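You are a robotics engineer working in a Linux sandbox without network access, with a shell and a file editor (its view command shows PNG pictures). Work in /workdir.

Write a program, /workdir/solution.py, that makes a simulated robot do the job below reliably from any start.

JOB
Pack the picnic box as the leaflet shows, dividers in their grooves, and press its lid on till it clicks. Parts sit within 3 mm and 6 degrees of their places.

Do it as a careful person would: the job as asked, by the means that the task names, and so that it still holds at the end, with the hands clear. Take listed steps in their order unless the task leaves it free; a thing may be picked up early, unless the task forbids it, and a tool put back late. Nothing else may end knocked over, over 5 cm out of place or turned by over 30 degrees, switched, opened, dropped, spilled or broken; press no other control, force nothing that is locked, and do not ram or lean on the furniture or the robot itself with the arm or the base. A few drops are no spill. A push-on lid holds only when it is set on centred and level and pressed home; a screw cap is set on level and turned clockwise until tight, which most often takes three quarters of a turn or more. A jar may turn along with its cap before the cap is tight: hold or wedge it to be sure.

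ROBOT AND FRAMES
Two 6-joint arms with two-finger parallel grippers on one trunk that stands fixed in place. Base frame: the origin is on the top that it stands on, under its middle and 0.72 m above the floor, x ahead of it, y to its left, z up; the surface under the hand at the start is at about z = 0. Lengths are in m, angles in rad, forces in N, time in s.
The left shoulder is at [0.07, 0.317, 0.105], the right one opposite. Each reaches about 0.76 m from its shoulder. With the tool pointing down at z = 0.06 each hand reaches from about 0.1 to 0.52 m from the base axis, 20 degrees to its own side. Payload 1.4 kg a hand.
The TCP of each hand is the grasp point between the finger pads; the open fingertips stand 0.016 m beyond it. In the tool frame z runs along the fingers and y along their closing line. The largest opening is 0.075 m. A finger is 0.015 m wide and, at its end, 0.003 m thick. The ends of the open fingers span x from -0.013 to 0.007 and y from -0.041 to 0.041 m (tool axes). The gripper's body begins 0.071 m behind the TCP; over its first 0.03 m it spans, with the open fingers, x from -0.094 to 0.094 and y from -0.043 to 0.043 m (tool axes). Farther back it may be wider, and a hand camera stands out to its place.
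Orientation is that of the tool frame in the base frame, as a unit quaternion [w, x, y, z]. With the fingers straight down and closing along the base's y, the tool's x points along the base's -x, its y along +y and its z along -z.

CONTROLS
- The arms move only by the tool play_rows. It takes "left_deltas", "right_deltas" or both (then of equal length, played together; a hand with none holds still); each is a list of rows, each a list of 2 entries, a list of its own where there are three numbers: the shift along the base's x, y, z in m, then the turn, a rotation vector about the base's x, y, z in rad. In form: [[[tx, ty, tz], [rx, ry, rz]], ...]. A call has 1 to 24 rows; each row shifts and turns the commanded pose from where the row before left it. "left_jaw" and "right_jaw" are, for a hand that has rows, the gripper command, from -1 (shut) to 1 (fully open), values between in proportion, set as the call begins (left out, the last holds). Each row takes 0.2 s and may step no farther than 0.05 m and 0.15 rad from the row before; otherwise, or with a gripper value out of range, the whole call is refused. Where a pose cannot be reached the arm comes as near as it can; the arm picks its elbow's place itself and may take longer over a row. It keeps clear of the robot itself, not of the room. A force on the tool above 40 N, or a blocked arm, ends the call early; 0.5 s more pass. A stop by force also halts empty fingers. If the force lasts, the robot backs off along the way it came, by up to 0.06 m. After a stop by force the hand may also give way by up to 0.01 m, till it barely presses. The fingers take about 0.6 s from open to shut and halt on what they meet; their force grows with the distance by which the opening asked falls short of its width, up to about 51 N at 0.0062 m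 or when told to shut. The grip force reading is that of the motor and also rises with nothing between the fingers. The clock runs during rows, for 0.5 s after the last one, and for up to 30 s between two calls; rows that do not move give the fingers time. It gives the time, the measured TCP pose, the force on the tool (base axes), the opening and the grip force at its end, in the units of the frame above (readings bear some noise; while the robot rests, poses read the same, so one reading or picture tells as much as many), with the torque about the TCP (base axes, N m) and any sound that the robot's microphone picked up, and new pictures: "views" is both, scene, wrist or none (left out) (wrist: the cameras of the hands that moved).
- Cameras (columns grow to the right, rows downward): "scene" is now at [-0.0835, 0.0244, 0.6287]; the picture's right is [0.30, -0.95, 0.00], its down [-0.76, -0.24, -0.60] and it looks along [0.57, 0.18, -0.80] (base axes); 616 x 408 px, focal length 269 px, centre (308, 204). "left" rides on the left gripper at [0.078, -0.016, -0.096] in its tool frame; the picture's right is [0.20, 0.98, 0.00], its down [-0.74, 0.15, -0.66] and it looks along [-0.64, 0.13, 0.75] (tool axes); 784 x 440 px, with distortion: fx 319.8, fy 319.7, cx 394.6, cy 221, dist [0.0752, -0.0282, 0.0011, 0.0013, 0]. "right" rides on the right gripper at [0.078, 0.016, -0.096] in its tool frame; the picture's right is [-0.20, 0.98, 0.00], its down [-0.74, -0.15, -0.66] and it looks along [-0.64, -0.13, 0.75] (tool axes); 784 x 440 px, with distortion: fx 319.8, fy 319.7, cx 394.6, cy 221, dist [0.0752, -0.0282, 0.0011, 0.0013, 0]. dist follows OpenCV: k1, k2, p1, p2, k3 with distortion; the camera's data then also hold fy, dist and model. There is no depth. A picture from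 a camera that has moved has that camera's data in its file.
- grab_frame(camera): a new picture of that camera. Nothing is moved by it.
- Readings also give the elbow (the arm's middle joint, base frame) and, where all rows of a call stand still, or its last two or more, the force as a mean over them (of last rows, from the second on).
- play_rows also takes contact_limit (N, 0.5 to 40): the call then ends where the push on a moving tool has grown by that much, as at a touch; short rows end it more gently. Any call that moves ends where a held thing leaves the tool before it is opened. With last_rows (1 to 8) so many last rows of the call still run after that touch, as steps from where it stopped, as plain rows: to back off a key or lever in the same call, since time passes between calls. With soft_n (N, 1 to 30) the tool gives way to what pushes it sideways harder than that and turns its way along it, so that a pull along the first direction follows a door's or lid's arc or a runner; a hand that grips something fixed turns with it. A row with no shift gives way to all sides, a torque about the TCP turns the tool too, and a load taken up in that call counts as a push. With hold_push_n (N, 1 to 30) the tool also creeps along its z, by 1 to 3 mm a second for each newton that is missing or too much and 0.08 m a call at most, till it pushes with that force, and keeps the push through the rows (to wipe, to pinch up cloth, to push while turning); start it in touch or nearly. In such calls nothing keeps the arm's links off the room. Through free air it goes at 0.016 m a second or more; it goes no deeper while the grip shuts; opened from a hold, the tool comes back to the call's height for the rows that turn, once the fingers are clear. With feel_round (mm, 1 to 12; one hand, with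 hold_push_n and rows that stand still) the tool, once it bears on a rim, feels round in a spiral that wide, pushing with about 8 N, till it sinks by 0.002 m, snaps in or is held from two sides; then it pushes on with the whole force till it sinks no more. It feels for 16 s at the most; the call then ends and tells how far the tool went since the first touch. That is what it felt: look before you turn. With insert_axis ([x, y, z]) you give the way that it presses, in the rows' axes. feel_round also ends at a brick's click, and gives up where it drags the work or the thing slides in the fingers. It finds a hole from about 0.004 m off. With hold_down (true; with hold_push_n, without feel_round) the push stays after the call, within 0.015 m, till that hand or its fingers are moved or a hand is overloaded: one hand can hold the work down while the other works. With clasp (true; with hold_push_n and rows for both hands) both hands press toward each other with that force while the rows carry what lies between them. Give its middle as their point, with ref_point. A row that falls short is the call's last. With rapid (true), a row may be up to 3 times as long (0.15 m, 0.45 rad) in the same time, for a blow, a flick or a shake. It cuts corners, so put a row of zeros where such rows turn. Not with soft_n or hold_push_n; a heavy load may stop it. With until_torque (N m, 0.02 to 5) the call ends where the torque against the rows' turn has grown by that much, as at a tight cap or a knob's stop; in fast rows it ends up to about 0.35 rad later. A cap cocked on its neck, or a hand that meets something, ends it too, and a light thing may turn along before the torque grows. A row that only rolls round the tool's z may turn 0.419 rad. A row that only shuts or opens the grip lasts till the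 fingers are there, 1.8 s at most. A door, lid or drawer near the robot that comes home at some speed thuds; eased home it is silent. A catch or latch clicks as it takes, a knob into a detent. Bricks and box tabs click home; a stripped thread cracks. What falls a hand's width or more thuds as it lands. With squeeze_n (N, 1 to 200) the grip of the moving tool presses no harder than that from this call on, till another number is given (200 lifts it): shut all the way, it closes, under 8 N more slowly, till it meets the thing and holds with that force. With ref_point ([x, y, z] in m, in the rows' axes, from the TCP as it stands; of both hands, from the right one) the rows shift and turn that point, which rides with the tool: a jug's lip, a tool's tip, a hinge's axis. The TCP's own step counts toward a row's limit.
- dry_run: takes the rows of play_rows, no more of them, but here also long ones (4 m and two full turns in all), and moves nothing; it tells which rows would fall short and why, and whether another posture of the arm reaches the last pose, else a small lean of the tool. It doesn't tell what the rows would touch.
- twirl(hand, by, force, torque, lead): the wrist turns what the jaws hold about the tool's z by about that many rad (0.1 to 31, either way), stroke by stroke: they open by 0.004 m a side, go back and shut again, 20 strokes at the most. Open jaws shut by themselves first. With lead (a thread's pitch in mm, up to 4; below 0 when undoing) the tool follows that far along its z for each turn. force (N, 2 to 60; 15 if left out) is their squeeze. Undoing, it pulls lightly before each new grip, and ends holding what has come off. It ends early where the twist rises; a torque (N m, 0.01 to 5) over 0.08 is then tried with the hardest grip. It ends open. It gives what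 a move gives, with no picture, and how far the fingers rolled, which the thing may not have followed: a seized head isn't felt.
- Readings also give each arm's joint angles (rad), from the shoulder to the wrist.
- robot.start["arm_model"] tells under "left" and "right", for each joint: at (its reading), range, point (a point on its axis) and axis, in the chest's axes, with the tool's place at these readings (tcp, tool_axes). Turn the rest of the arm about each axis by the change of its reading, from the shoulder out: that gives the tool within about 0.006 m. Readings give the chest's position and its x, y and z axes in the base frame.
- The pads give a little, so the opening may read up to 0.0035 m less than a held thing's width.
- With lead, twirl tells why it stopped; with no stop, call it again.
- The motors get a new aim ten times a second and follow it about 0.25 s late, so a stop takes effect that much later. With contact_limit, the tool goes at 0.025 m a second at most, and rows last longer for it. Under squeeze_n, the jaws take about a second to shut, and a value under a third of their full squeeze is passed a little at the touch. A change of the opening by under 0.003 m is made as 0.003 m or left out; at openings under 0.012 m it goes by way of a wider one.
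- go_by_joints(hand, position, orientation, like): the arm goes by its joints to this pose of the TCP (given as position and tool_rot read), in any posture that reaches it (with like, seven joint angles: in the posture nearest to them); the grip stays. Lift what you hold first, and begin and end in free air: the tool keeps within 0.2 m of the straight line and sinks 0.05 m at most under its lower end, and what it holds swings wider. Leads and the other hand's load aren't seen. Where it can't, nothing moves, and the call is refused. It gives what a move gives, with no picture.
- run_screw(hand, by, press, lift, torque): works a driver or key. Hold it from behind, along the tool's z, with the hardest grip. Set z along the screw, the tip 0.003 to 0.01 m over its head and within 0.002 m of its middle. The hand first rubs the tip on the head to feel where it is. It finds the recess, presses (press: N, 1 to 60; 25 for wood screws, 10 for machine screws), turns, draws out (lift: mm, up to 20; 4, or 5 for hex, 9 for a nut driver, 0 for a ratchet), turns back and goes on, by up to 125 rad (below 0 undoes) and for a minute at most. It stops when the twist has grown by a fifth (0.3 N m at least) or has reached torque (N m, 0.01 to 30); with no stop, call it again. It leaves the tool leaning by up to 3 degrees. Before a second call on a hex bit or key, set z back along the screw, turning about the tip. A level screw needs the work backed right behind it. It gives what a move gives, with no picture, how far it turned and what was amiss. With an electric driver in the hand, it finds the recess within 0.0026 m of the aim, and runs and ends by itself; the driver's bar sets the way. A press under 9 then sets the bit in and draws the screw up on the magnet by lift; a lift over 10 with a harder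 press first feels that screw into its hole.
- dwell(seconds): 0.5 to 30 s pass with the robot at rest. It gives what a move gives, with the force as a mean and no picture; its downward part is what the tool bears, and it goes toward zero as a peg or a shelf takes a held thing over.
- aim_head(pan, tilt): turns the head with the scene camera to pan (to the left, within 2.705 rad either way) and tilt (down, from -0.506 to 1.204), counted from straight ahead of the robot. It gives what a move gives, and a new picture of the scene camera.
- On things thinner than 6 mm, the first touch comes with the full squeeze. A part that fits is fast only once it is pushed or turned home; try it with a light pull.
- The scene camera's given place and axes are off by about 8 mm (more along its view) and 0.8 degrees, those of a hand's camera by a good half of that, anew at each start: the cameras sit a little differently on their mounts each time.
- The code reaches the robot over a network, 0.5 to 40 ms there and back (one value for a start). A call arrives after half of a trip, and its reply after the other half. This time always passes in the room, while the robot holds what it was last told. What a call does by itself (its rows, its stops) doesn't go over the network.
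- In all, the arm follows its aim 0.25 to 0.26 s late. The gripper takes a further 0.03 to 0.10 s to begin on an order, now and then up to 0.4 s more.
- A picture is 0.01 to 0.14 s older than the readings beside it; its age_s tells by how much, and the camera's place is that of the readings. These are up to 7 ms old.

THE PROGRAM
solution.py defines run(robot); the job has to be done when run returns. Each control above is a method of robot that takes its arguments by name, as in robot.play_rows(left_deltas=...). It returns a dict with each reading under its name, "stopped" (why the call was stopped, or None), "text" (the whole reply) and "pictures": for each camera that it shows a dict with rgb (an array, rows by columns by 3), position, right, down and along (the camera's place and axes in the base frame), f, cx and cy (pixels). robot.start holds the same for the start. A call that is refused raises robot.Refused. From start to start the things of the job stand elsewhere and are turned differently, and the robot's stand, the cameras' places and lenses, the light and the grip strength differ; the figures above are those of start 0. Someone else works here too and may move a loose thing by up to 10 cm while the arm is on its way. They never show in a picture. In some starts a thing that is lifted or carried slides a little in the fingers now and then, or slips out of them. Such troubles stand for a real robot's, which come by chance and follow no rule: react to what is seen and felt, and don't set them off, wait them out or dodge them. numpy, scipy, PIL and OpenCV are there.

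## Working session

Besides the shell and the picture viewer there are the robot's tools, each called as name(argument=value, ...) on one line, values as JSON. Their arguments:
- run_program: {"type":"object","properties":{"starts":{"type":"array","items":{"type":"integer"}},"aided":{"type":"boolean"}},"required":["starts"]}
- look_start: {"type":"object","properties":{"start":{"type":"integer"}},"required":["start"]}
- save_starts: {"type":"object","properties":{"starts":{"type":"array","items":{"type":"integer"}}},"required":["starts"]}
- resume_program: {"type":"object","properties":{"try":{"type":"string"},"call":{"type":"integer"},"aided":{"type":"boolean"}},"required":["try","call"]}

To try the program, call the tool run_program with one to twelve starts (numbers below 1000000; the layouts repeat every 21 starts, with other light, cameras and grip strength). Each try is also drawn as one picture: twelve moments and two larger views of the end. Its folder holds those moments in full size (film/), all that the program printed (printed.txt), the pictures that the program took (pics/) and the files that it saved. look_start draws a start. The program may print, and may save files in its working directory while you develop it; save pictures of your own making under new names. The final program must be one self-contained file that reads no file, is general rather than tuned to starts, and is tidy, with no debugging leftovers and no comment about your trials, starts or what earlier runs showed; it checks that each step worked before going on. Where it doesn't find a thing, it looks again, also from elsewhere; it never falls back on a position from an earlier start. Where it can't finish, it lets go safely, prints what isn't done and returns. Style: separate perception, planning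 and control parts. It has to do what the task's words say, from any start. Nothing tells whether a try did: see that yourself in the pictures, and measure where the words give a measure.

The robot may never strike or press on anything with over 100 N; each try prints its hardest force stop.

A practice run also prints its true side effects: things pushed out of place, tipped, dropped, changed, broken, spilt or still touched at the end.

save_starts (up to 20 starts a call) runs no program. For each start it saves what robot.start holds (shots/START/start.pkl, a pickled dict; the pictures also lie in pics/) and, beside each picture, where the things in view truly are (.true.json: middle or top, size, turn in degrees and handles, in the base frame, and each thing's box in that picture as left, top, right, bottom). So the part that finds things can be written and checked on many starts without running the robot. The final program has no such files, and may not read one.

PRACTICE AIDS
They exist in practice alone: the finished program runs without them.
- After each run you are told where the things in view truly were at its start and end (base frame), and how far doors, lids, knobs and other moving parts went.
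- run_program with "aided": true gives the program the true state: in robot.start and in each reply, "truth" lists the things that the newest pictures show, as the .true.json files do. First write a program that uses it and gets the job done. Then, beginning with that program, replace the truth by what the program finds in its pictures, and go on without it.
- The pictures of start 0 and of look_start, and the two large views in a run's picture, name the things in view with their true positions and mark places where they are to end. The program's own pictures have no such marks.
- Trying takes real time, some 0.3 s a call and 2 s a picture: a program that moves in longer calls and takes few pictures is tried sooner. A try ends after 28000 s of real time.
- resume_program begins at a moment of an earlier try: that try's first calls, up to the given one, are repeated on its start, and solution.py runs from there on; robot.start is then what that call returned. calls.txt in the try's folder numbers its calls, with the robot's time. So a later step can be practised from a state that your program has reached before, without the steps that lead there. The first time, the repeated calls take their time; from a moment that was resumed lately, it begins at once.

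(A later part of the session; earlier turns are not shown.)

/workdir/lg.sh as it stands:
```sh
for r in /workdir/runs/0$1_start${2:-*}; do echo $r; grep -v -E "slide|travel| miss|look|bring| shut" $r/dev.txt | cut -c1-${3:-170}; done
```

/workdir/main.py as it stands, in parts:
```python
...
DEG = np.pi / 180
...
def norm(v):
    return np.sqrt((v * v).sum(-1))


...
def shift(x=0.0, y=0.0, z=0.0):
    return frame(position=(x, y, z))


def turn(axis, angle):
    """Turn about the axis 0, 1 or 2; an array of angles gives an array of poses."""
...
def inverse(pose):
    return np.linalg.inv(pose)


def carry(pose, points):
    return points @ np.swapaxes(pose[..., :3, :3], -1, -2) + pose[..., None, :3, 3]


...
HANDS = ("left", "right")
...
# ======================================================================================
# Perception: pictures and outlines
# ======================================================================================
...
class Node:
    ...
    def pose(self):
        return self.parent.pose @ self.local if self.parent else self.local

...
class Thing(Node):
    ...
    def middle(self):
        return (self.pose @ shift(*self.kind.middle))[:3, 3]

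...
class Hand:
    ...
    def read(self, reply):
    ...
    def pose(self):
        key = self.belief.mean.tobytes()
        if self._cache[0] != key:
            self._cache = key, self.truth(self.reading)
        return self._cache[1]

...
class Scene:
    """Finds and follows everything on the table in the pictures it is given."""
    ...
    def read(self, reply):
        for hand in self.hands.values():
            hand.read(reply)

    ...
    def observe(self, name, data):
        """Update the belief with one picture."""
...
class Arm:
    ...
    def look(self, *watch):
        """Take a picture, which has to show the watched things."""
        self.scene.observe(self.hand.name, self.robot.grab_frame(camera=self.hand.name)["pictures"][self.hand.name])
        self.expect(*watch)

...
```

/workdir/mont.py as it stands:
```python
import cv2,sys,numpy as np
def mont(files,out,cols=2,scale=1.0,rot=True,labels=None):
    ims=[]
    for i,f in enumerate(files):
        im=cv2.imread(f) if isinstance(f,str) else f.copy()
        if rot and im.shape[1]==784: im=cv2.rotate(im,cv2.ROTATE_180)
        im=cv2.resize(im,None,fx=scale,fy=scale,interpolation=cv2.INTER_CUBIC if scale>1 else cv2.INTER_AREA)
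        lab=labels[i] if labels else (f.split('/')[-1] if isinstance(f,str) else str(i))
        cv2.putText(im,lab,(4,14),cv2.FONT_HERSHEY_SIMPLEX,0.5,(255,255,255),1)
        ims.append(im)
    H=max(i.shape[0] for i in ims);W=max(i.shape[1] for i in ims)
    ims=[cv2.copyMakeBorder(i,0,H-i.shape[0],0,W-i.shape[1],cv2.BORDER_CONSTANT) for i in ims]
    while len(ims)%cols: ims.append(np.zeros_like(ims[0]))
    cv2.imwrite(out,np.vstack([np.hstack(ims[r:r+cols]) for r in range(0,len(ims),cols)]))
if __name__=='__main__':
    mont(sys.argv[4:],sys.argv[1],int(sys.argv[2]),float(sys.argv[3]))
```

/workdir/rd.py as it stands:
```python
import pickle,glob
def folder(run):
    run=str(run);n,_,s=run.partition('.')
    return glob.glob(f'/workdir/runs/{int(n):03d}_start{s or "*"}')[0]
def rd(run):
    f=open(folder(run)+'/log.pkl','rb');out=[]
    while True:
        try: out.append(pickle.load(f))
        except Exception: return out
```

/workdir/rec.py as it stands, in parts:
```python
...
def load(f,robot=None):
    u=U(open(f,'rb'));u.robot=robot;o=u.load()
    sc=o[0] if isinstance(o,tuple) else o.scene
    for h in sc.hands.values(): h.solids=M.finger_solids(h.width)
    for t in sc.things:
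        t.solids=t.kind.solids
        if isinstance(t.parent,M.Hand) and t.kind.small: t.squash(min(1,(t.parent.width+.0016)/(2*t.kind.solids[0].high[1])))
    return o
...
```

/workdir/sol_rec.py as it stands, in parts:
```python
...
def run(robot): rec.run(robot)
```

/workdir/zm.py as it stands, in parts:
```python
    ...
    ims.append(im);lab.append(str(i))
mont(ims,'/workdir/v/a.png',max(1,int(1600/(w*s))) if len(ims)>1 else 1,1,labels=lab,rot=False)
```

run_program(starts=[0,5,3,9,7,12], aided=true)

```text
start 0: the program ran to its end; ended at 1089 s after 709 calls; force stops 0; side effects: none; picture: runs/015_start0/film.png
truly, at the start (base frame, m): seaweed rice roll middle [0.581, 0.628, 0.021], turned -61.0 degrees; long divider middle [0.297, 0.021, 0.026], turned -135.0 degrees; short divider middle [0.269, 0.049, 0.026], turned -135.0 degrees; sauce bottle middle [0.186, 0.083, 0.026], turned 171.0 degrees; seaweed rice roll middle [0.475, 0.709, 0.015], turned 137.0 degrees; seaweed rice roll middle [0.559, 0.523, 0.021], turned -31.0 degrees; seaweed rice roll middle [0.259, 0.474, 0.015], turned 163.0 degrees; fluted cup middle [0.466, 0.401, 0.017], turned 26.0 degrees; rice cake middle [0.087, 0.117, 0.022], turned -107.0 degrees; fluted cup middle [0.293, 0.407, 0.011], turned -159.0 degrees; rice cake middle [0.226, 0.321, 0.016], turned -31.0 degrees; omelette slice middle [0.365, -0.004, 0.019], turned 5.0 degrees; omelette slice middle [0.155, -0.021, 0.01], turned -142.0 degrees; snap lid middle [0.728, 0.484, 0.031], turned -54.0 degrees; flags drawer middle [0.437, -0.414, 0.042], slid to 0.0 (shut 0.0, open 0.22); candles drawer middle [0.437, -0.414, -0.098], slid to 0.0 (shut 0.0, open 0.22)
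truly, at the end (base frame, m): seaweed rice roll middle [0.468, 0.253, 0.025], turned -146.0 degrees; long divider middle [0.408, 0.225, 0.027], turned -135.0 degrees; short divider middle [0.366, 0.246, 0.027], turned 135.0 degrees; sauce bottle middle [0.186, 0.083, 0.026], turned 171.0 degrees; seaweed rice roll middle [0.379, 0.165, 0.025], turned 161.0 degrees; seaweed rice roll middle [0.438, 0.225, 0.025], turned -91.0 degrees; seaweed rice roll middle [0.409, 0.196, 0.025], turned -121.0 degrees; fluted cup middle [0.423, 0.302, 0.021], turned 53.0 degrees; rice cake middle [0.087, 0.117, 0.022], turned -107.0 degrees; fluted cup middle [0.384, 0.266, 0.021], turned 137.0 degrees; rice cake middle [0.226, 0.321, 0.016], turned -31.0 degrees; omelette slice middle [0.365, -0.004, 0.019], turned 5.0 degrees; omelette slice middle [0.155, -0.021, 0.01], turned -142.0 degrees; snap lid middle [0.728, 0.484, 0.031], turned -54.0 degrees; flags drawer middle [0.437, -0.414, 0.042], slid to 0.0 (shut 0.0, open 0.22); picnic box middle [0.394, 0.239, 0.019], turned -135.0 degrees
truly, parts that move: flags drawer slides from 0 (shut) to 220 (open) mm: 0 at the start, 0 to 0 on the way, 0 at the end; candles drawer slides from 0 (shut) to 220 (open) mm: 0 at the start, 0 to 0 on the way, 0 at the end
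Setback with the roll: the roll is not where it was
Setback with the roll: no grip reaches it
Setback with the roll: no grip reaches it
Setback with the roll: no grip reaches it
Setback with the roll: no grip reaches it
Setback with the roll: no grip reaches it
Setback with the roll: no grip reaches it
Setback with the roll: no grip reaches it
Setback with the roll: no grip reaches it
Setback with the roll: no grip reaches it
Setback with the roll: no grip reaches it
Setback with the roll: no grip reaches it
Not done: roll, red cup, pink cake, green cake, omelette, omelette, bottle, lid

start 5: the program ran to its end; ended at 716 s after 451 calls; force stops 0; side effects: none; picture: runs/015_start5/film.png
truly, at the start (base frame, m): seaweed rice roll middle [0.221, 0.355, 0.021], turned 28.0 degrees; long divider middle [0.445, -0.325, 0.026], turned -90.0 degrees; short divider middle [0.405, -0.325, 0.026], turned -90.0 degrees; sauce bottle middle [0.498, -0.394, 0.026], turned -116.0 degrees; seaweed rice roll middle [0.184, 0.224, 0.018], turned 80.0 degrees; seaweed rice roll middle [0.255, 0.21, 0.021], turned -90.0 degrees; seaweed rice roll middle [0.141, 0.006, 0.015], turned -156.0 degrees; fluted cup middle [0.092, 0.073, 0.011], turned 175.0 degrees; rice cake middle [0.214, -0.232, 0.022], turned -10.0 degrees; fluted cup middle [0.105, -0.114, 0.011], turned -135.0 degrees; rice cake middle [0.219, -0.304, 0.022], turned -40.0 degrees; omelette slice middle [0.331, -0.309, 0.021], turned 21.0 degrees; omelette slice middle [0.315, -0.445, 0.018], turned 162.0 degrees; snap lid middle [0.385, 0.24, 0.031], turned -90.0 degrees; picnic box middle [0.36, -0.102, 0.019], turned -90.0 degrees; picnic lunch kit board middle [0.35, -0.03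, 0.009], turned -90.0 degrees
truly, at the end (base frame, m): seaweed rice roll middle [0.402, -0.16, 0.025], turned -135.0 degrees; long divider middle [0.377, -0.099, 0.027], turned -89.0 degrees; short divider middle [0.333, -0.115, 0.027], turned 1.0 degrees; sauce bottle middle [0.498, -0.394, 0.026], turned -116.0 degrees; seaweed rice roll middle [0.399, -0.035, 0.025], turned -171.0 degrees; seaweed rice roll middle [0.399, -0.082, 0.025], turned -145.0 degrees; seaweed rice roll middle [0.401, -0.119, 0.025], turned 4.0 degrees; fluted cup middle [0.333, -0.035, 0.021], turned 106.0 degrees; rice cake middle [0.33, -0.033, 0.029], turned 97.0 degrees; fluted cup middle [0.333, -0.086, 0.021], turned -147.0 degrees; rice cake middle [0.219, -0.304, 0.022], turned -40.0 degrees; omelette slice middle [0.331, -0.309, 0.021], turned 21.0 degrees; omelette slice middle [0.315, -0.446, 0.018], turned 163.0 degrees; snap lid middle [0.403, 0.173, 0.031], turned -90.0 degrees; teal class t-shirt middle [0.303, 0.534, 0.032], its own corners (two of the hem, then the upper outer ends) [[0.224, 0.53, 0.001], [0.296, 0.538, 0.001], [0.352, 0.436, 0.001], [0.248, 0.611, 0.001]], the middle of its top edge [0.387, 0.512, 0.005], 21% lying open; picnic box middle [0.358, -0.099, 0.019], turned -89.0 degrees
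Setback with the long divider: it has not found its grooves
Setback with the roll: no grip reaches it
Setback with the roll: no grip reaches it
Setback with the roll: no grip reaches it
Setback with the short divider: no grip reaches it
Setback with the short divider: the short divider is not where it was
Setback with the short divider: no grip reaches it
Setback with the roll: no grip reaches it
Setback with the roll: no grip reaches it
Setback with the roll: no grip reaches it
Setback with the roll: no grip reaches it
Setback with the roll: the roll is not where it was
Setback with the roll: no grip reaches it
Setback with the roll: no grip reaches it
Not done: roll, blue cup, pink cake, green cake, omelette, omelette, bottle, lid

start 3: the program ran to its end; ended at 541 s after 368 calls; force stops 0; side effects: none; picture: runs/015_start3/film.png
truly, at the start (base frame, m): seaweed rice roll middle [0.622, 0.701, 0.018], turned -69.0 degrees; long divider middle [0.297, 0.021, 0.026], turned -135.0 degrees; short divider middle [0.269, 0.049, 0.026], turned -135.0 degrees; sauce bottle middle [0.357, -0.022, 0.02], turned 137.0 degrees; seaweed rice roll middle [0.525, 0.668, 0.015], turned -142.0 degrees; seaweed rice roll middle [0.287, 0.355, 0.021], turned 97.0 degrees; seaweed rice roll middle [0.355, 0.545, 0.015], turned -34.0 degrees; fluted cup middle [0.466, 0.401, 0.017], turned -24.0 degrees; rice cake middle [0.092, 0.132, 0.022], turned 64.0 degrees; fluted cup middle [0.268, 0.282, 0.017], turned 139.0 degrees; rice cake middle [0.168, 0.19, 0.022], turned -139.0 degrees; omelette slice middle [0.218, 0.071, 0.021], turned -150.0 degrees; omelette slice middle [0.302, -0.09, 0.01], turned 130.0 degrees; snap lid middle [0.687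, 0.441, 0.031], turned 38.0 degrees; flags drawer middle [0.437, -0.414, 0.042], slid to 0.0 (shut 0.0, open 0.22); cupcake middle [0.532, -0.409, 0.192]
truly, at the end (base frame, m): seaweed rice roll middle [0.623, 0.701, 0.018], turned -69.0 degrees; long divider middle [0.405, 0.229, 0.027], turned -135.0 degrees; short divider middle [0.363, 0.249, 0.027], turned -45.0 degrees; sauce bottle middle [0.357, -0.022, 0.02], turned 137.0 degrees; seaweed rice roll middle [0.525, 0.668, 0.015], turned -142.0 degrees; seaweed rice roll middle [0.465, 0.261, 0.025], turned 55.0 degrees; seaweed rice roll middle [0.436, 0.231, 0.025], turned -116.0 degrees; fluted cup middle [0.466, 0.401, 0.017], turned -24.0 degrees; rice cake middle [0.092, 0.132, 0.022], turned 64.0 degrees; fluted cup middle [0.268, 0.282, 0.017], turned 139.0 degrees; rice cake middle [0.168, 0.19, 0.022], turned -139.0 degrees; omelette slice middle [0.218, 0.071, 0.021], turned -150.0 degrees; omelette slice middle [0.302, -0.09, 0.01], turned 130.0 degrees; snap lid middle [0.687, 0.441, 0.031], turned 38.0 degrees; picnic box middle [0.392, 0.243, 0.019], turned -135.0 degrees; flags drawer middle [0.437, -0.414, 0.042], slid to 0.0 (shut 0.0, open 0.22)
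truly, parts that move: flags drawer slides from 0 (shut) to 220 (open) mm: 0 at the start, 0 to 0 on the way, 0 at the end
Setback with the roll: no grip reaches it
Setback with the roll: no grip reaches it
Setback with the roll: no grip reaches it
Setback with the roll: no grip reaches it
Setback with the roll: no grip reaches it
Setback with the roll: no grip reaches it
Setback with the roll: no grip reaches it
Setback with the roll: no grip reaches it
Setback with the roll: no grip reaches it
Setback with the roll: no grip reaches it
Setback with the roll: no grip reaches it
Setback with the roll: no grip reaches it
Not done: roll, roll, roll, roll, blue cup, red cup, pink cake, green cake, omelette, omelette, bottle, lid

start 9: the program ran to its end; ended at 606 s after 385 calls; force stops 0; side effects: none; picture: runs/015_start9/film.png
truly, at the start (base frame, m): seaweed rice roll middle [0.617, 0.641, 0.021], turned 11.0 degrees; long divider middle [0.297, 0.021, 0.026], turned -135.0 degrees; short divider middle [0.269, 0.049, 0.026], turned -135.0 degrees; sauce bottle middle [0.31, -0.079, 0.01], turned -134.0 degrees; seaweed rice roll middle [0.559, 0.578, 0.021], turned 59.0 degrees; seaweed rice roll middle [0.247, 0.399, 0.015], turned -179.0 degrees; seaweed rice roll middle [0.429, 0.617, 0.015], turned -178.0 degrees; fluted cup middle [0.377, 0.473, 0.014], turned -139.0 degrees; rice cake middle [0.074, 0.055, 0.014], turned -38.0 degrees; fluted cup middle [0.205, 0.33, 0.011], turned -27.0 degrees; rice cake middle [0.245, 0.239, 0.022], turned -75.0 degrees; omelette slice middle [0.161, 0.088, 0.021], turned -157.0 degrees; omelette slice middle [0.367, -0.012, 0.018], turned -126.0 degrees; snap lid middle [0.709,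 0.464, 0.031], turned 49.0 degrees; flags drawer middle [0.437, -0.414, 0.042], slid to 0.0 (shut 0.0, open 0.22); candles drawer middle [0.437, -0.414, -0.098], slid to 0.0 (shut 0.0, open 0.22)
truly, at the end (base frame, m): seaweed rice roll middle [0.38, 0.165, 0.025], turned 100.0 degrees; long divider middle [0.407, 0.225, 0.027], turned 45.0 degrees; short divider middle [0.366, 0.245, 0.027], turned 135.0 degrees; sauce bottle middle [0.31, -0.079, 0.01], turned -134.0 degrees; seaweed rice roll middle [0.409, 0.194, 0.025], turned -3.0 degrees; seaweed rice roll middle [0.469, 0.254, 0.025], turned 145.0 degrees; seaweed rice roll middle [0.44, 0.224, 0.025], turned -61.0 degrees; fluted cup middle [0.423, 0.302, 0.021], turned 141.0 degrees; rice cake middle [0.421, 0.303, 0.029], turned 149.0 degrees; fluted cup middle [0.386, 0.266, 0.021], turned -35.0 degrees; rice cake middle [0.387, 0.266, 0.029], turned -115.0 degrees; omelette slice middle [0.354, 0.234, 0.025], turned 45.0 degrees; omelette slice middle [0.337, 0.217, 0.025], turned -135.0 degrees; snap lid middle [0.709, 0.464, 0.031], turned 49.0 degrees; flags drawer middle [0.437, -0.414, 0.042], slid to 0.0 (shut 0.0, open 0.22); picnic box middle [0.394, 0.239, 0.019], turned -135.0 degrees
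truly, parts that move: flags drawer slides from 0 (shut) to 220 (open) mm: 0 at the start, 0 to 0 on the way, 0 at the end; candles drawer slides from 0 (shut) to 220 (open) mm: 0 at the start, 0 to 0 on the way, 0 at the end
Setback with the omelette: the arm does not reach there
Setback with the omelette: the arm does not reach there
Setback with the omelette: stopped in row 2 (left hand): the held thing left the tool; the commanded pose is now the measured one
The omelette has slipped out of the fingers.
Setback with the omelette: the omelette is not to be found
Setback with the omelette: the omelette is not to be found
Not done: omelette, bottle, lid

start 7: the program ran to its end; ended at 603 s after 392 calls; force stops 0; side effects: picnic roll3 broken; picture: runs/015_start7/film.png
truly, at the start (base frame, m): seaweed rice roll middle [0.558, 0.562, 0.021], turned -145.0 degrees; long divider middle [0.297, 0.021, 0.026], turned -135.0 degrees; short divider middle [0.269, 0.049, 0.026], turned -135.0 degrees; sauce bottle middle [0.19, 0.052, 0.026], turned 36.0 degrees; seaweed rice roll middle [0.571, 0.706, 0.015], turned 57.0 degrees; seaweed rice roll middle [0.48, 0.596, 0.015], turned -46.0 degrees; seaweed rice roll middle [0.498, 0.464, 0.021], turned 176.0 degrees; fluted cup middle [0.368, 0.416, 0.017], turned -28.0 degrees; rice cake middle [0.298, 0.364, 0.022], turned -118.0 degrees; fluted cup middle [0.105, 0.15, 0.017], turned 77.0 degrees; rice cake middle [0.164, 0.375, 0.016], turned 145.0 degrees; omelette slice middle [0.249, 0.102, 0.021], turned 78.0 degrees; omelette slice middle [0.352, 0.011, 0.021], turned -116.0 degrees; snap lid middle [0.684, 0.481, 0.031], turned -33.0 degrees; flags drawer middle [0.437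, -0.414, 0.042], slid to 0.0 (shut 0.0, open 0.22); candles drawer middle [0.437, -0.414, -0.098], slid to 0.0 (shut 0.0, open 0.22)
truly, at the end (base frame, m): seaweed rice roll middle [0.444, 0.231, 0.025], turned 159.0 degrees; long divider middle [0.411, 0.229, 0.027], turned 46.0 degrees; short divider middle [0.369, 0.249, 0.027], turned 136.0 degrees; sauce bottle middle [0.19, 0.052, 0.026], turned 36.0 degrees; seaweed rice roll middle [0.412, 0.199, 0.025], turned 117.0 degrees; seaweed rice roll middle [0.307, 0.546, 0.015], turned -34.0 degrees; seaweed rice roll middle [0.473, 0.26, 0.025], turned 112.0 degrees; fluted cup middle [0.368, 0.416, 0.017], turned -28.0 degrees; rice cake middle [0.298, 0.364, 0.022], turned -118.0 degrees; fluted cup middle [0.105, 0.15, 0.017], turned 77.0 degrees; omelette slice middle [0.249, 0.102, 0.021], turned 78.0 degrees; omelette slice middle [0.352, 0.011, 0.021], turned -116.0 degrees; snap lid middle [0.685, 0.481, 0.031], turned -33.0 degrees; flags drawer middle [0.437, -0.414, 0.042], slid to 0.0 (shut 0.0, open 0.22); cupcake middle [0.532, -0.409, 0.192]; candles drawer middle [0.437, -0.414, -0.098], slid to 0.0 (shut 0.0, open 0.22)
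truly, parts that move: flags drawer slides from 0 (shut) to 220 (open) mm: 0 at the start, 0 to 0 on the way, 0 at the end; candles drawer slides from 0 (shut) to 220 (open) mm: 0 at the start, 0 to 0 on the way, 0 at the end
Setback with the long divider: it has not found its grooves
Setback with the long divider: it has not found its grooves
Setback with the roll: it is not seen in the fingers
Setback with the roll: it is not seen in the fingers
Setback with the roll: it is not seen in the fingers
Setback with the roll: the roll is not where it was
Setback with the roll: the arm would be overstretched
Setback with the roll: no grip reaches it
Setback with the roll: no grip reaches it
Setback with the roll: no grip reaches it
Setback with the roll: no grip reaches it
Setback with the roll: no grip reaches it
Setback with the roll: no grip reaches it
Setback with the roll: no grip reaches it
Setback with the roll: no grip reaches it
Setback with the roll: no grip reaches it
Setback with the roll: the arm does not reach there
Setback with the roll: the arm does not reach there
Setback with the roll: the arm does not reach there
Setback with the roll: the arm does not reach there
Setback with the roll: the arm does not reach there
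Not done: roll, roll, roll, roll, blue cup, red cup, pink cake, green cake, omelette, omelette, bottle, lid

start 12: the program ran to its end; ended at 414 s after 287 calls; force stops 0; side effects: none; picture: runs/015_start12/film.png
truly, at the start (base frame, m): seaweed rice roll middle [0.644, 0.653, 0.021], turned -58.0 degrees; long divider middle [0.297, 0.021, 0.026], turned -135.0 degrees; short divider middle [0.269, 0.049, 0.026], turned -135.0 degrees; sauce bottle middle [0.354, 0.004, 0.026], turned 154.0 degrees; seaweed rice roll middle [0.501, 0.726, 0.015], turned 125.0 degrees; seaweed rice roll middle [0.499, 0.567, 0.021], turned 49.0 degrees; seaweed rice roll middle [0.448, 0.449, 0.021], turned -116.0 degrees; fluted cup middle [0.346, 0.565, 0.011], turned -143.0 degrees; rice cake middle [0.136, 0.204, 0.022], turned -133.0 degrees; fluted cup middle [0.235, 0.321, 0.015], turned -43.0 degrees; rice cake middle [0.256, 0.45, 0.016], turned -76.0 degrees; omelette slice middle [0.247, 0.156, 0.021], turned -135.0 degrees; omelette slice middle [0.23, 0.101, 0.021], turned 144.0 degrees; snap lid middle [0.712, 0.465, 0.031], turned 131.0 degrees; flags drawer middle [0.437, -0.414, 0.042], slid to 0.0 (shut 0.0, open 0.22); candles drawer middle [0.437, -0.414, -0.098], slid to 0.0 (shut 0.0, open 0.22)
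truly, at the end (base frame, m): seaweed rice roll middle [0.381, 0.165, 0.025], turned -117.0 degrees; long divider middle [0.408, 0.225, 0.027], turned 45.0 degrees; short divider middle [0.366, 0.245, 0.027], turned -45.0 degrees; sauce bottle middle [0.354, 0.004, 0.026], turned 154.0 degrees; seaweed rice roll middle [0.408, 0.193, 0.025], turned 44.0 degrees; seaweed rice roll middle [0.44, 0.223, 0.025], turned 49.0 degrees; seaweed rice roll middle [0.468, 0.252, 0.025], turned 178.0 degrees; fluted cup middle [0.422, 0.301, 0.021], turned -40.0 degrees; rice cake middle [0.136, 0.204, 0.022], turned -133.0 degrees; fluted cup middle [0.387, 0.265, 0.021], turned -110.0 degrees; rice cake middle [0.256, 0.45, 0.016], turned -76.0 degrees; omelette slice middle [0.247, 0.156, 0.021], turned -135.0 degrees; omelette slice middle [0.23, 0.101, 0.021], turned 144.0 degrees; snap lid middle [0.712, 0.465, 0.031], turned 131.0 degrees; picnic box middle [0.395, 0.239, 0.019], turned -135.0 degrees; flags drawer middle [0.437, -0.414, 0.042], slid to 0.0 (shut 0.0, open 0.22)
truly, parts that move: flags drawer slides from 0 (shut) to 220 (open) mm: 0 at the start, 0 to 0 on the way, 0 at the end; candles drawer slides from 0 (shut) to 220 (open) mm: 0 at the start, 0 to 0 on the way, 0 at the end
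Setback with the pink cake: the arm does not reach there
Setback with the pink cake: the arm does not reach there
Setback with the pink cake: the arm does not reach there
Setback with the pink cake: the arm does not reach there
Setback with the pink cake: the arm does not reach there
Setback with the pink cake: the arm does not reach there
Setback with the pink cake: the arm does not reach there
Setback with the pink cake: the arm does not reach there
Setback with the pink cake: the arm does not reach there
Setback with the pink cake: the arm does not reach there
Setback with the pink cake: the arm does not reach there
Setback with the pink cake: the arm does not reach there
Not done: pink cake, green cake, omelette, omelette, bottle, lid
```

```bash
cd /workdir; cat > lg.py <<'E'
"""lg.py run[.start] [first last] : compact log"""
import sys,glob,re
n,_,s=sys.argv[1].partition('.');a=[int(x) for x in sys.argv[2:]]+[0,99999][len(sys.argv)-2:]
AB={'long divider':'LD','short divider':'SD','blue cup':'BC','red cup':'RC','pink cake':'PC','green cake':'GC','omelette':'OM','bottle':'BO'}
for d in sorted(glob.glob(f'/workdir/runs/{int(n):03d}_start{s or "*"}')):
    print('##',d.split('start')[-1],end='');last=None;rep=0;cur=''
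    out=[]
    for l in open(d+'/dev.txt'):
        m=re.match(r' *(\d+) +[\d.]+ +\d+ (.*)',l)
        if not m or not a[0]<=int(m[1])<=a[1]: continue
        t=m[2]
        for k,v in AB.items(): t=t.replace(k,v)
        t=re.sub(r'\s+',' ',t).replace('[ ','[').replace(' ]',']').strip()
        if t.startswith('==='): out.append([m[1],t[4:]])
        elif not out: continue
        elif t.startswith('pick'):
            q=re.match(r'pick \S+ (\w)\w+ \[(\S+) (\S+)\] \[(.*)\] tilt (\d+) (\w+)',t);out[-1].append(f'{q[1]}{q[5]}°'+('' if q[6]=='True' else '>'))
        elif t.startswith('DONE'):
            q=t.split(' ',3);out[-1].append('=aside' if q[2]=='inf' else f'={q[2]}'+(q[3] if float(q[2])>.6 else ''))
        elif t.startswith('SETBACK'): out[-1].append('!'+t[8:38])
    for o in out:
        k=' '.join(o[1:])
        if k==last: print('+',end='')
        else: print(f' | {o[0]} {k}',end='')
        last=k
    print()
E
python3 lg.py 15
```

```text
## 0 | 0 box | 8 LD l0° =0.47 | 44 SD l0° =0.23 | 73 roll l40° =0.58 | 119 roll l30° =0.20 | 166 roll l1° =0.97[-1.8 -2.3 -0. 0.6 0.1 -0.] | 230 roll r53°> !the roll is not where it was | 252 roll l31°> =aside | 315 roll l13° l24°> =aside | 332 roll l1° =0.51 | 352 roll l1° =0.23 | 371 BC l10° =0.80[-2.4 -0. 0.3 0. 0.1 -0.] | 405 roll | 407 RC l1° =0.29 | 428 roll l0° =0.52 | 455 roll !no grip reaches it++++++++++
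## 12 | 0 box | 6 LD l0° =0.10 | 38 SD l0° =0.22 | 63 roll l11° =0.55 | 82 roll l15° =0.22 | 105 roll l40° =0.40 | 130 roll l54°> =aside | 153 roll l0° =0.49 | 172 BC l1° =0.50 | 191 RC l7° l1° l3° =0.85[-0.9 -2.4 0.2 0.3 0.5 0.] | 216 RC l1° =0.15 | 243 PC l10° !the arm does not reach there | 248 PC l2° !the arm does not reach there+++ | 258 PC l12° !the arm does not reach there | 263 PC l14° !the arm does not reach there+ | 270 PC l15° !the arm does not reach there+++
## 3 | 0 box | 6 LD l0° =0.42 | 40 SD l10° =0.31 | 65 roll l10° =0.63[0.9 -1.7 -0.1 0. 0.2 0.] | 84 roll l0° =0.89[-1.4 -2.2 -0.1 0.4 -0.1 -0.] | 103 roll !no grip reaches it | 107 roll r57°> =aside | 139 roll l0° =0.96[-1.3 -2.6 0. 0.1 -0.1 -0.] | 163 roll !no grip reaches it | 167 roll l10° !no grip reaches it | 195 roll l10°> !no grip reaches it | 218 roll l10° !no grip reaches it | 245 roll !no grip reaches it+ | 270 roll l30°> !no grip reaches it | 293 roll !no grip reaches it | 297 roll l10° !no grip reaches it | 320 roll l20°> !no grip reaches it | 343 roll l47°> !no grip reaches it
## 5 | 0 box | 6 LD r0° !it has not found its grooves | 31 LD =0.35 | 54 SD r10° =0.24 | 85 roll l18° =0.43 | 107 roll l1°> =aside | 122 roll r30° =0.45 | 146 SD | 148 roll r1° =0.19 | 168 roll r0° =0.46 | 189 BC r9° =0.46 | 208 roll | 212 RC r10° =0.38 | 239 PC r3° =0.54 | 260 BC r10° =1.02[0.7 0.1 3. -0.1 -0.3 0.] | 281 roll !no grip reaches it++ | 298 roll r21° =0.35 | 323 SD !no grip reaches it | 323 SD r25° !the SD is not where it was | 327 SD !no grip reaches it | 329 SD | 331 roll !no grip reaches it+ | 351 SD | 353 roll !no grip reaches it | 357 SD | 359 roll !no grip reaches it | 388 SD | 390 roll l40°> !the roll is not where it was | 413 roll !no grip reaches it | 416 roll r21° =0.12 | 445 roll !no grip reaches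 it
## 7 | 0 box | 6 LD l0° !it has not found its grooves | 34 LD !it has not found its grooves | 55 LD =0.38 | 74 SD l0° =0.14 | 103 roll l10° !it is not seen in the fingers | 115 roll =0.17 | 127 roll l20° !it is not seen in the fingers | 137 roll !it is not seen in the fingers | 140 roll !the roll is not where it was | 148 roll l30° =0.70[-1. -1.8 0.2 0.2 0.2 0.] | 171 roll r49°> l47°> r58°> !the arm would be overstretched | 188 roll l2° =0.30 | 213 roll l48°> =aside | 235 roll l0° =0.84[-0.6 -2.5 0. 0.3 -0.1 -0.] | 254 roll r57°> =aside | 278 roll l0° =0.67[0.7 -1.9 0. 0.2 -0.2 -0.] | 300 roll !no grip reaches it++ | 318 SD | 322 roll | 324 SD | 326 roll | 328 SD | 330 roll !no grip reaches it++ | 346 roll | 348 SD | 350 roll !no grip reaches it+ | 360 roll | 362 SD | 364 roll !no grip reaches it | 368 SD | 372 roll !the arm does not reach there++++
## 9 | 0 box | 6 LD l0° =0.11 | 32 SD l0° =0.20 | 57 roll l10° =0.51 | 74 roll l0° =0.39 | 100 roll l31° =0.35 | 123 roll l48°> =aside | 140 roll l0° =0.33 | 161 BC l2° =0.52 | 183 RC l0° =0.48 | 200 PC l42°> =aside | 219 PC l0° =0.21 | 236 GC l0° =0.21 | 253 OM l15° =0.29 | 273 OM l20° !the arm does not reach there | 274 OM l30° !the arm does not reach there | 275 OM r42° =0.75[2.2 0.6 -0.2 -0.2 -0.3 0.1] | 301 LD | 304 OM l9° !stopped in row 2 (left hand):  | 319 OM !the OM is not to be found+
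```

```bash
cd /workdir; cat tr.py; python3 - <<'E'
from rd import rd
for n,name,kw,r in rd('15.12'):
    if n==80 and name!='event':
        for t in r['truth'][:40]:
            if t['name'] in('picnic box','seaweed rice roll'): print(t)
E
```

```text
"""tr.py run name [first last]: truth of things over a run"""
import sys;from rd import rd
last=None;a=[int(x) for x in sys.argv[3:]]+[0,9999][len(sys.argv)-3:]
for n,name,kw,r in rd(sys.argv[1]):
    if name!='event' and 'truth' in r and a[0]<=n<=a[1]:
        s=['%s %s y%d t%d z%s'%(t['name'][:12],[round(x*1e3) for x in t['centre']],t.get('yaw',0),t.get('tilt',0),[round(x*1e3) for x in t.get('foot_top_z',[])]) for t in r['truth'] if any(k in t['name'] for k in sys.argv[2].split(',')) and 'centre' in t]
        if s and s!=last: print(n,*s,sep=' | ');last=s
{'name': 'seaweed rice roll', 'centre': [0.644, 0.653, 0.021], 'size': [0.036, 0.036, 0.03], 'yaw': -58.0, 'tilt': 0, 'foot_top_z': [0.006, 0.036]}
{'name': 'seaweed rice roll', 'centre': [0.501, 0.726, 0.015], 'size': [0.036, 0.036, 0.03], 'yaw': 125.0, 'tilt': 0, 'foot_top_z': [0.0, 0.03]}
{'name': 'seaweed rice roll', 'centre': [0.499, 0.567, 0.021], 'size': [0.036, 0.036, 0.03], 'yaw': 50.0, 'tilt': 0, 'foot_top_z': [0.006, 0.036]}
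{'name': 'seaweed rice roll', 'centre': [0.468, 0.253, 0.025], 'size': [0.036, 0.036, 0.03], 'yaw': 178.0, 'tilt': 0, 'foot_top_z': [0.01, 0.04]}
{'name': 'picnic box', 'centre': [0.395, 0.239, 0.019], 'size': [0.19, 0.138, 0.026], 'yaw': -135.0, 'tilt': 0, 'foot_top_z': [0.006, 0.032]}
```

```bash
cd /workdir; cat > replay.py <<'E'
"""replay.py run [first last] : rerun the perception over a run's log, from the checkpoint before first"""
import sys,glob,time,pickle,rec
import main as M
from main import *
from rd import rd,folder
NAME={'roll':'seaweed rice roll','blue cup':'fluted cup','red cup':'fluted cup','pink cake':'rice cake','green cake':'rice cake','omelette':'omelette slice','bottle':'sauce bottle','lid':'snap lid','box':'picnic box'}
def replay(run,last=9999,first=0):
    d=folder(run);L=rd(run);sc=None
    cp=max([int(f[-8:-4]) for f in glob.glob(d+'/snap/cp*.pkl') if int(f[-8:-4])<=first],default=0)
    def look(n):
        for f in glob.glob(f'{d}/snap/{n:04d}?.pkl'):
            yield rec.load(f)
    if cp: sc=rec.load(f'{d}/snap/cp{cp:04d}.pkl').scene
    for n,name,kw,r in L:
        if n>last: return
        if cp and n<=cp: continue
        if name=='event':
            getattr(sc,kw)(*[sc.things[v] if k=='T' else sc.hands[v] if k=='H' else v for k,v in r]);continue
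        if name=='start':
            s=int(d.split('start')[-1]);old,nm,data,tr=next(look(0));st=dict(r);st['pictures']={}
            for h in HANDS:
                P=old.hands[h].reading@old.hands[h].camera.base;st['pictures'][h]=dict(right=P[:3,0],down=P[:3,1],along=P[:3,2],position=P[:3,3])
            sc=Scene(st)
        elif name!='grab_frame': sc.read(r)
        for old,nm,data,truth in look(n):
            sc.focus=None if old.focus is None else sc.things[old.things.index(old.focus)]
            sc.parts[:]=[sc.things[old.things.index(t)] for t in old.parts]
            t=time.time();sc.observe(nm,data);sc.dt=time.time()-t;yield n,nm,sc,truth
def short(k): return k if k=='WIDE' else ''.join(w[0] for w in k.split()[:2]).upper()+'*'*('found' in k) if ' ' in k.split(' found')[0] else k.split()[0][:3]+'*'*('found' in k)
def inbox(sc,t,truth):
    """estimated and true middle in the box frame, mm"""
    b=[x for x in truth or [] if x['name']=='picnic box']
    if not b or not t.known: return None
    B=shift(*b[0]['centre'][:2],.006)@turn(2,b[0]['yaw']*DEG);e=carry(inverse(sc.box.pose),t.middle[None])[0]
    c=[(carry(inverse(B),np.array([x['centre']]))[0],x) for x in truth if x['name']==NAME.get(t.kind.name,t.kind.name)]
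    if not c: return None
    p,x=min(c,key=lambda q:norm(q[0]-e));return e*1e3,p*1e3,x
def fmt(v): return '('+' '.join('%.1f'%x for x in v)+')'
if __name__=='__main__':
    a=[int(x) for x in sys.argv[2:]]+[0,9999][len(sys.argv)-2:]
    for n,nm,sc,truth in replay(sys.argv[1],a[1],a[0]):
        if n>=a[0]:
            t=sc.focus;q=t and t is not sc.box and inbox(sc,t,truth)
            ex=f" {'H' if isinstance(t.parent,Hand) else 'B' if t.parent else 'T'} err{fmt(q[0]-q[1])} true{fmt(q[1])} t{np.arccos(min(1,abs(t.pose[2,2])))/DEG:.0f}/{q[2]['tilt']}" if q else ''
            print(n,nm[0]+ex,' '.join(f'{short(k)}{m.support*100:.0f}' if m else k for k,m in sc.fits if (m or k=='WIDE') and k!='mat'),flush=True)
E
cat > rv.py <<'E'
"""rv.py run scale w h idx[:x:y].. : replay with current code and draw overlays to v/a.png"""
import sys
from replay import *
from mont import mont
s=float(sys.argv[2]);w,h=int(sys.argv[3]),int(sys.argv[4]);ids={int(a.split(':')[0]):[int(v) for v in a.split(':')[1:]] or ([392,220] if w>700 else [385,290]) for a in sys.argv[5:]};ims=[];lab=[]
for n,nm,sc,truth in replay(sys.argv[1],max(ids),min(ids)):
    if n in ids:
        x,y=ids[n];im=cv2.cvtColor((255*(sc.picture.rgb.clip(0,255)/255)**.8).astype('u1'),cv2.COLOR_RGB2BGR)
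        if sc.close: im=cv2.rotate(im,cv2.ROTATE_180)
        x0,y0=x-w//2,y-h//2
        im=cv2.resize(cv2.copyMakeBorder(im,200,200,200,200,0)[y0+200:y0+200+h,x0+200:x0+200+w],None,fx=s,fy=s,interpolation=cv2.INTER_CUBIC)
        for _,m in sc.fits:
            if m is None: continue
            o,e,st,miss,sw=m.dbg
            for u,k,dd in zip(o.pixels,st,miss):
                if sc.close: u=sc.picture.size-1-u
                cv2.circle(im,tuple(np.round((u-(x0,y0)+.5)*s-.5).astype(int)),1,(0,255,0) if k>.1 and abs(dd)<.5 else (255,255,0) if k>.1 and abs(dd)<1 else (255,0,255),-1)
        ims.append(im);lab.append(str(n))
mont(ims,'/workdir/v/a.png',max(1,int(1600/(w*s))) if len(ims)>1 else 1,1,labels=lab,rot=False)
E
python3 replay.py 15.3 65 103;python3 replay.py 15.0 166 230
```

```text
67 l T err(-0.9 -1.2 1.4) true(-4.9 -157.7 15.0) t1/0 fin95 box94 LD94 SD92 rol98 WIDE RC91 rol*97
69 l T err(-0.8 -1.3 1.5) true(-4.9 -157.7 15.0) t0/0 fin94 box91 LD91 SD100 rol98 rol100 BC87 RC87
71 l T err(-0.8 -1.4 1.4) true(-4.9 -157.7 15.0) t0/0 fin96 box87 LD92 SD100 rol98 rol100 BC91 RC80
75 l H err(-1.0 2.1 -0.5) true(-62.9 41.7 78.0) t1/0 fin92 box100 LD96 SD83 rol75
77 l H err(-0.6 2.4 0.2) true(-62.9 41.7 55.0) t0/1 fin95 box99 LD95 SD100 rol76
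79 l H err(-0.6 3.4 -2.2) true(-62.9 41.7 20.0) t1/1 fin97 box95 LD96 SD87 WIDE rol96
81 l H err(-1.7 3.5 -2.7) true(-60.8 41.0 23.0) t0/0 fin94 box99 LD95 SD87 rol96
84 l B err(-1.3 0.8 -0.1) true(-60.8 41.0 19.0) t0/0 fin95 box99 LD96 SD96 rol97
86 l fin96 box74 rol93 BC89 rol*62
88 l fin96 box93 rol97 BC80
90 l fin94 box93 rol93
94 l H err(0.9 2.3 -2.8) true(-19.1 44.5 79.0) t1/0 fin92 box99 LD89 SD90 rol94 WIDE rol78
96 l H err(0.5 2.6 -3.3) true(-21.2 41.0 57.0) t0/1 fin93 box99 LD83 SD91 rol95 rol85
98 l H err(1.0 2.9 -3.0) true(-21.2 39.6 21.0) t0/0 fin89 box99 LD98 SD88 rol100 rol86
100 l H err(1.0 3.0 -3.0) true(-21.9 40.3 22.0) t0/1 fin86 box98 LD100 SD85 rol98 rol87
103 l B err(0.2 0.2 -0.1) true(-22.6 41.0 19.0) t1/0 fin96 box98 LD93 SD94 rol99 rol100
168 l fin88 lid97
170 l fin86 lid97
171 s BC20 RC22 PC60 GC28 ome36 rol*91 BC*100 RC*100 GC*97
173 l B err(50.4 -2.2 5.4) true(-20.5 41.7 19.0) t3/0 fin95 box92 LD97 SD89 rol100 rol88 WIDE ome97
175 l B err(50.3 -2.3 5.5) true(-20.5 41.7 19.0) t3/0 fin97 WIDE box95 LD98 SD87 rol83 rol84
178 s rol5 BC100 RC100 PC55 GC97 ome36
179 s B err(6.1 22.3 -3.3) true(-20.5 41.7 19.0) t0/0 rol44 BC46 RC25 PC15 GC15 ome41 rol*80 RC*100 PC*100 GC*97
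181 l B err(5.4 22.2 -3.3) true(-20.5 41.7 19.0) t1/0 fin94 box86 LD99 SD95 rol94 rol94
183 l B err(5.3 22.1 -3.3) true(-20.5 41.7 19.0) t0/0 fin92 box100 LD100 SD100 rol82 rol98
184 s T err(-69.3 -132.2 -0.4) true(-64.3 41.7 19.0) t89/0 rol47 BC19 RC18 PC20 GC0 ome97 rol*76 BC*100 RC*100 PC*100 GC*98
186 l T err(-68.9 -132.0 -0.5) true(-64.3 41.7 19.0) t89/0 box94 LD89 rol94 rol91 lid83
188 l T err(-68.8 -132.0 -0.5) true(-64.3 41.7 19.0) t89/0 box88 LD80 rol94 lid91
189 s rol35 BC32 RC22 PC45 GC30 ome52 RC*100
191 l lid93
193 l lid94
195 l T err(-97.7 -105.9 -0.0) true(-64.3 41.7 19.0) t88/0 box86 LD98 SD92 rol89 rol89 rol*62
197 l T err(-97.8 -106.0 -0.1) true(-64.3 41.7 19.0) t88/0 box88 LD86 rol94 lid90
199 l T err(-97.7 -106.0 -0.1) true(-64.3 41.7 19.0) t88/0 box100 lid97
201 l box88 LD98 SD84 rol96 ome22
204 r fin98
207 l bot100
209 l box92 LD97 bot92
211 l T err(0.1 -2.3 -0.2) true(-70.7 -261.6 9.0) t1/0 box90 LD94 SD100 rol*100
213 l box94 rol89
215 l box81 rol95
217 l rol95
221 l H err(1.9 1.8 -2.6) true(23.3 46.0 78.0) t1/0 box100 LD99 SD80 rol91 rol97 WIDE rol85
223 l H err(1.8 2.6 -2.7) true(19.8 41.0 56.0) t0/0 box98 LD98 SD89 rol91 rol97 rol91
225 l H err(1.7 2.7 -3.1) true(19.8 41.0 57.0) t0/0 box97 LD98 SD94 rol93 rol96 rol92
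227 l H err(1.5 3.1 -3.1) true(19.1 40.3 23.0) t0/0 box97 LD92 SD97 rol97 rol99 rol92
230 l B err(0.1 0.9 -0.0) true(19.1 40.3 19.0) t1/0 box96 LD99 SD85 rol92 rol100 rol95
```

```bash
cd /workdir; python3 rv.py 15.3 3 170 170 71:385:285 75:385:285 79:385:285 90:385:285 94:385:285 98:385:285; grep -E "^ *(7[0-9]|9[0-5]) .*(shut|miss|pick)" runs/015_start3/dev.txt
```

```text
  71   99.5   237    miss [-0.1  0.2 -0.6 -3.5 -0.5  2. ]
  72  102.1   241  shut 30.0 35.8 4.4
  77  108.4   259    miss [-0.8 -0.1 -0.7  0.6  2.3  0.4]
  79  110.9   266    miss [ -1.8   0.9   1.6 -10.3 -18.5  -2.5]
  90  124.9   296    miss [ 0.4 -0.1 -0.8 -0.3  1.3 -7.8]
  91  127.2   299  shut 31.2 35.8 9.9
```

View /workdir/v/a.png

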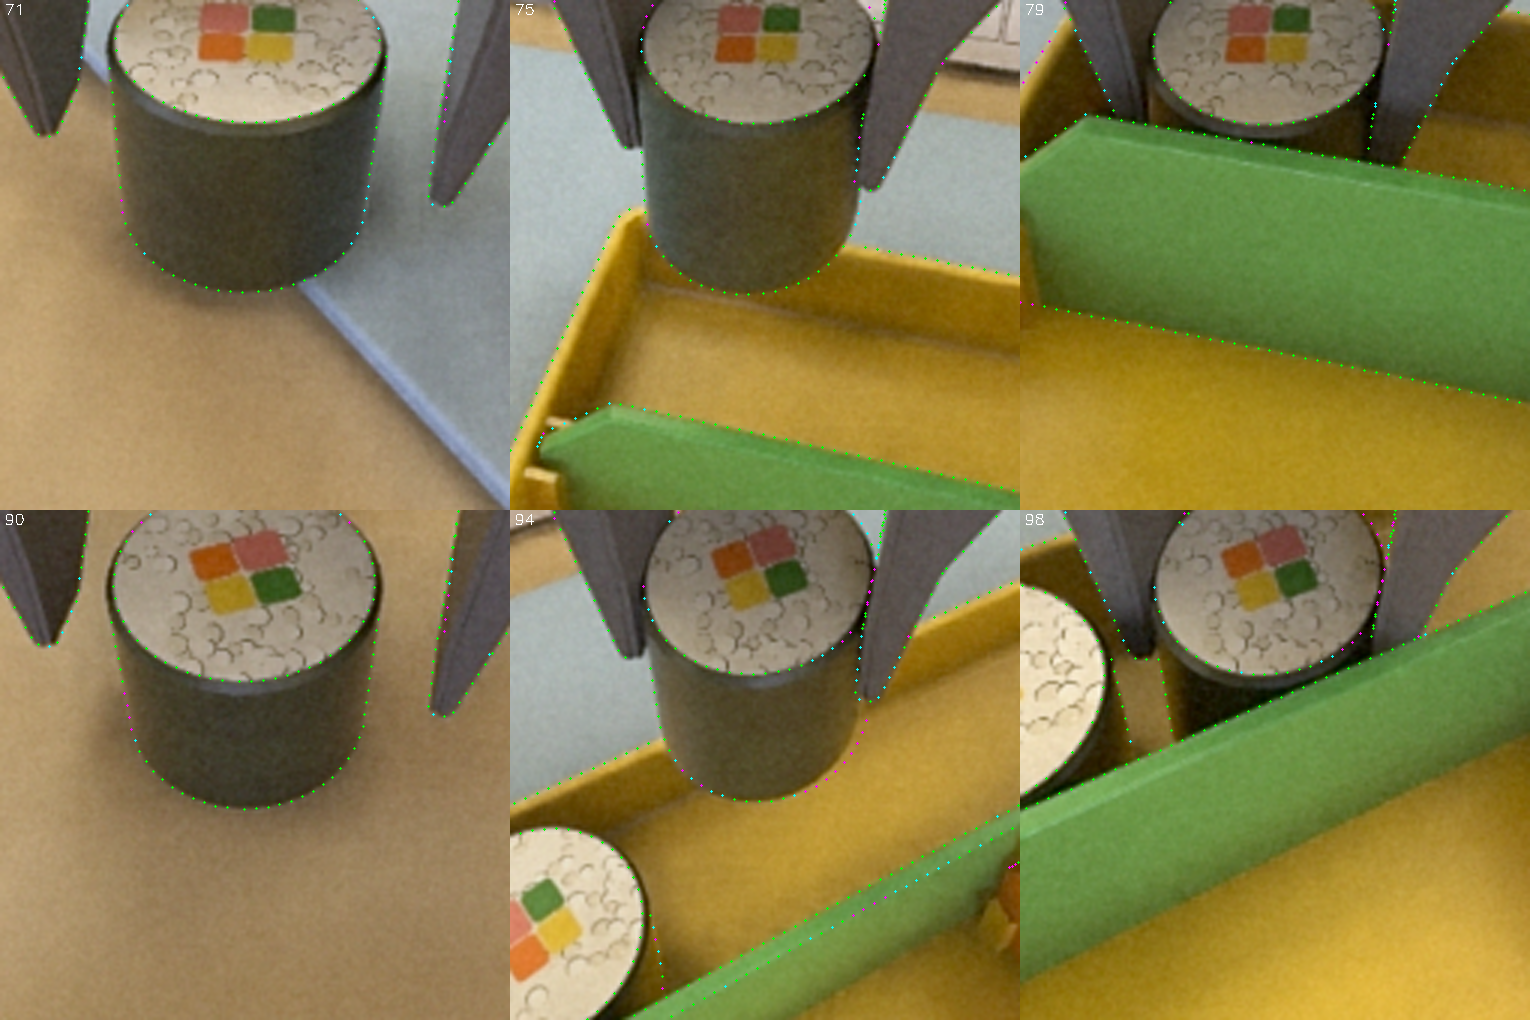

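```bash
cd /workdir; cat > a.py <<'E'
import sys
from rd import rd
import numpy as np
np.set_printoptions(precision=2,suppress=True,linewidth=200)
run,a,b=sys.argv[1],int(sys.argv[2]),int(sys.argv[3])
for n,name,kw,r in rd(run):
    if a<=n<=b and name=='play_rows':
        h='left' if 'left_deltas' in kw else 'right'
        print(n,h[0],len(kw[h+'_deltas']),np.round(np.array(r[h+'_position'])*1e3).astype(int),np.array(r[h+'_joint angles'])[[0,1,3,4,5,6]],r[h+'_wrist_force'],'w%.1f'%(r[h+'_grip_width']*1e3),[(k,v[:330]) for k,v in r.items() if ' hand' in k and k[:4]!='stop'] or '',(r['stopped'] or '')[:120])
E
cp a.py jt.py; python3 jt.py 15.12 240 252;python3 jt.py 15.9 270 275; python3 jt.py 15.7 366 378
```

```text
241 l 2 [389 264  33] [0.01 0.3  1.83 0.92 1.58 0.87] [0.3, 0.7, 1.2] w58.3  
242 l 6 [388 264  82] [0.01 0.26 1.69 1.11 1.58 0.86] [0.8, -0.1, -0.7] w58.3  
244 l 21 [128 198  89] [ 0.97 -0.46  2.31  1.28  1.4  -0.65] [0.5, -1.5, 0.5] w45.4  
246 l 7 [123 195  63] [ 1.12 -0.49  2.43  1.16  1.48 -0.65] [1.0, -0.3, 0.9] w45.4  
248 l 7 [123 194  61] [ 1.13 -0.48  2.43  1.15  1.48 -0.63] [0.4, 0.7, 1.4] w45.4 [('left hand out of reach, approached as far as the arm can', "row 2 (row 2: the arm would meet the robot's body; short by 0.014 m and 0.052 rad)")] 
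249 l 3 [123 193  86] [ 1.13 -0.49  2.34  1.25  1.49 -0.62] [0.5, 0.0, -1.0] w45.4  
250 l 21 [122 198  85] [ 1.06 -0.49  2.34  1.25  1.49 -0.44] [-0.3, -0.1, 0.5] w45.4 [('left hand out of reach, approached as far as the arm can', "row 4 (row 4: the arm would meet the robot's body; short by 0.002 m and 0.087 rad)")] 
251 l 5 [123 195  86] [ 1.21 -0.54  2.36  1.25  1.53 -0.73] [0.3, -0.6, 0.2] w38.3  
271 l 2 [353 221  43] [ 0.56 -0.01  2.28  0.72  1.87 -1.83] [0.2, -0.2, -0.6] w54.0  
272 l 6 [354 220  91] [ 0.56 -0.07  2.13  0.93  1.87 -1.83] [-0.5, 0.7, -0.7] w54.0  
274 l 8 [378 -32  91] [ 0.79  0.79  0.84  1.47  1.26 -1.44] [-2.6, 1.7, -1.4] w58.0 [('left hand out of reach, approached as far as the arm can', 'row 7 (row 7: joint 4 at its end (1 is at the shoulder); short by 0.005 m and 0.017 rad)')] 
275 l 4 [369  -3  90] [ 0.7   0.71  1.    1.47  1.13 -1.51] [-1.5, 2.4, -1.9] w58.0 [('left hand out of reach, approached as far as the arm can', 'row 2 (row 2: joint 4 at its end (1 is at the shoulder); short by 0.005 m and 0.035 rad)')] 
367 l 15 [447 248 111] [0.03 0.32 1.51 1.07 1.55 0.99] [2.3, -0.1, 0.2] w37.8  
369 l 4 [372 220 113] [0.13 0.23 1.61 1.25 1.56 0.99] [2.5, 0.2, 0.5] w37.8  
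371 l 2 [357 234 114] [0.1  0.17 1.68 1.25 1.57 0.99] [0.8, -1.0, 0.8] w37.8  
373 l 9 [440 262 110] [0.09 0.37 1.43 1.1  1.57 0.02] [-1.6, 0.5, -0.7] w37.8  
375 l 2 [440 261 109] [0.1  0.37 1.44 1.1  1.57 0.02] [-2.2, 0.4, -0.6] w37.8  
378 l 18 [-21 100 110] [ 1.73 -1.16  2.77  0.5   1.45  0.67] [0.3, 0.9, 0.5] w37.8  
```

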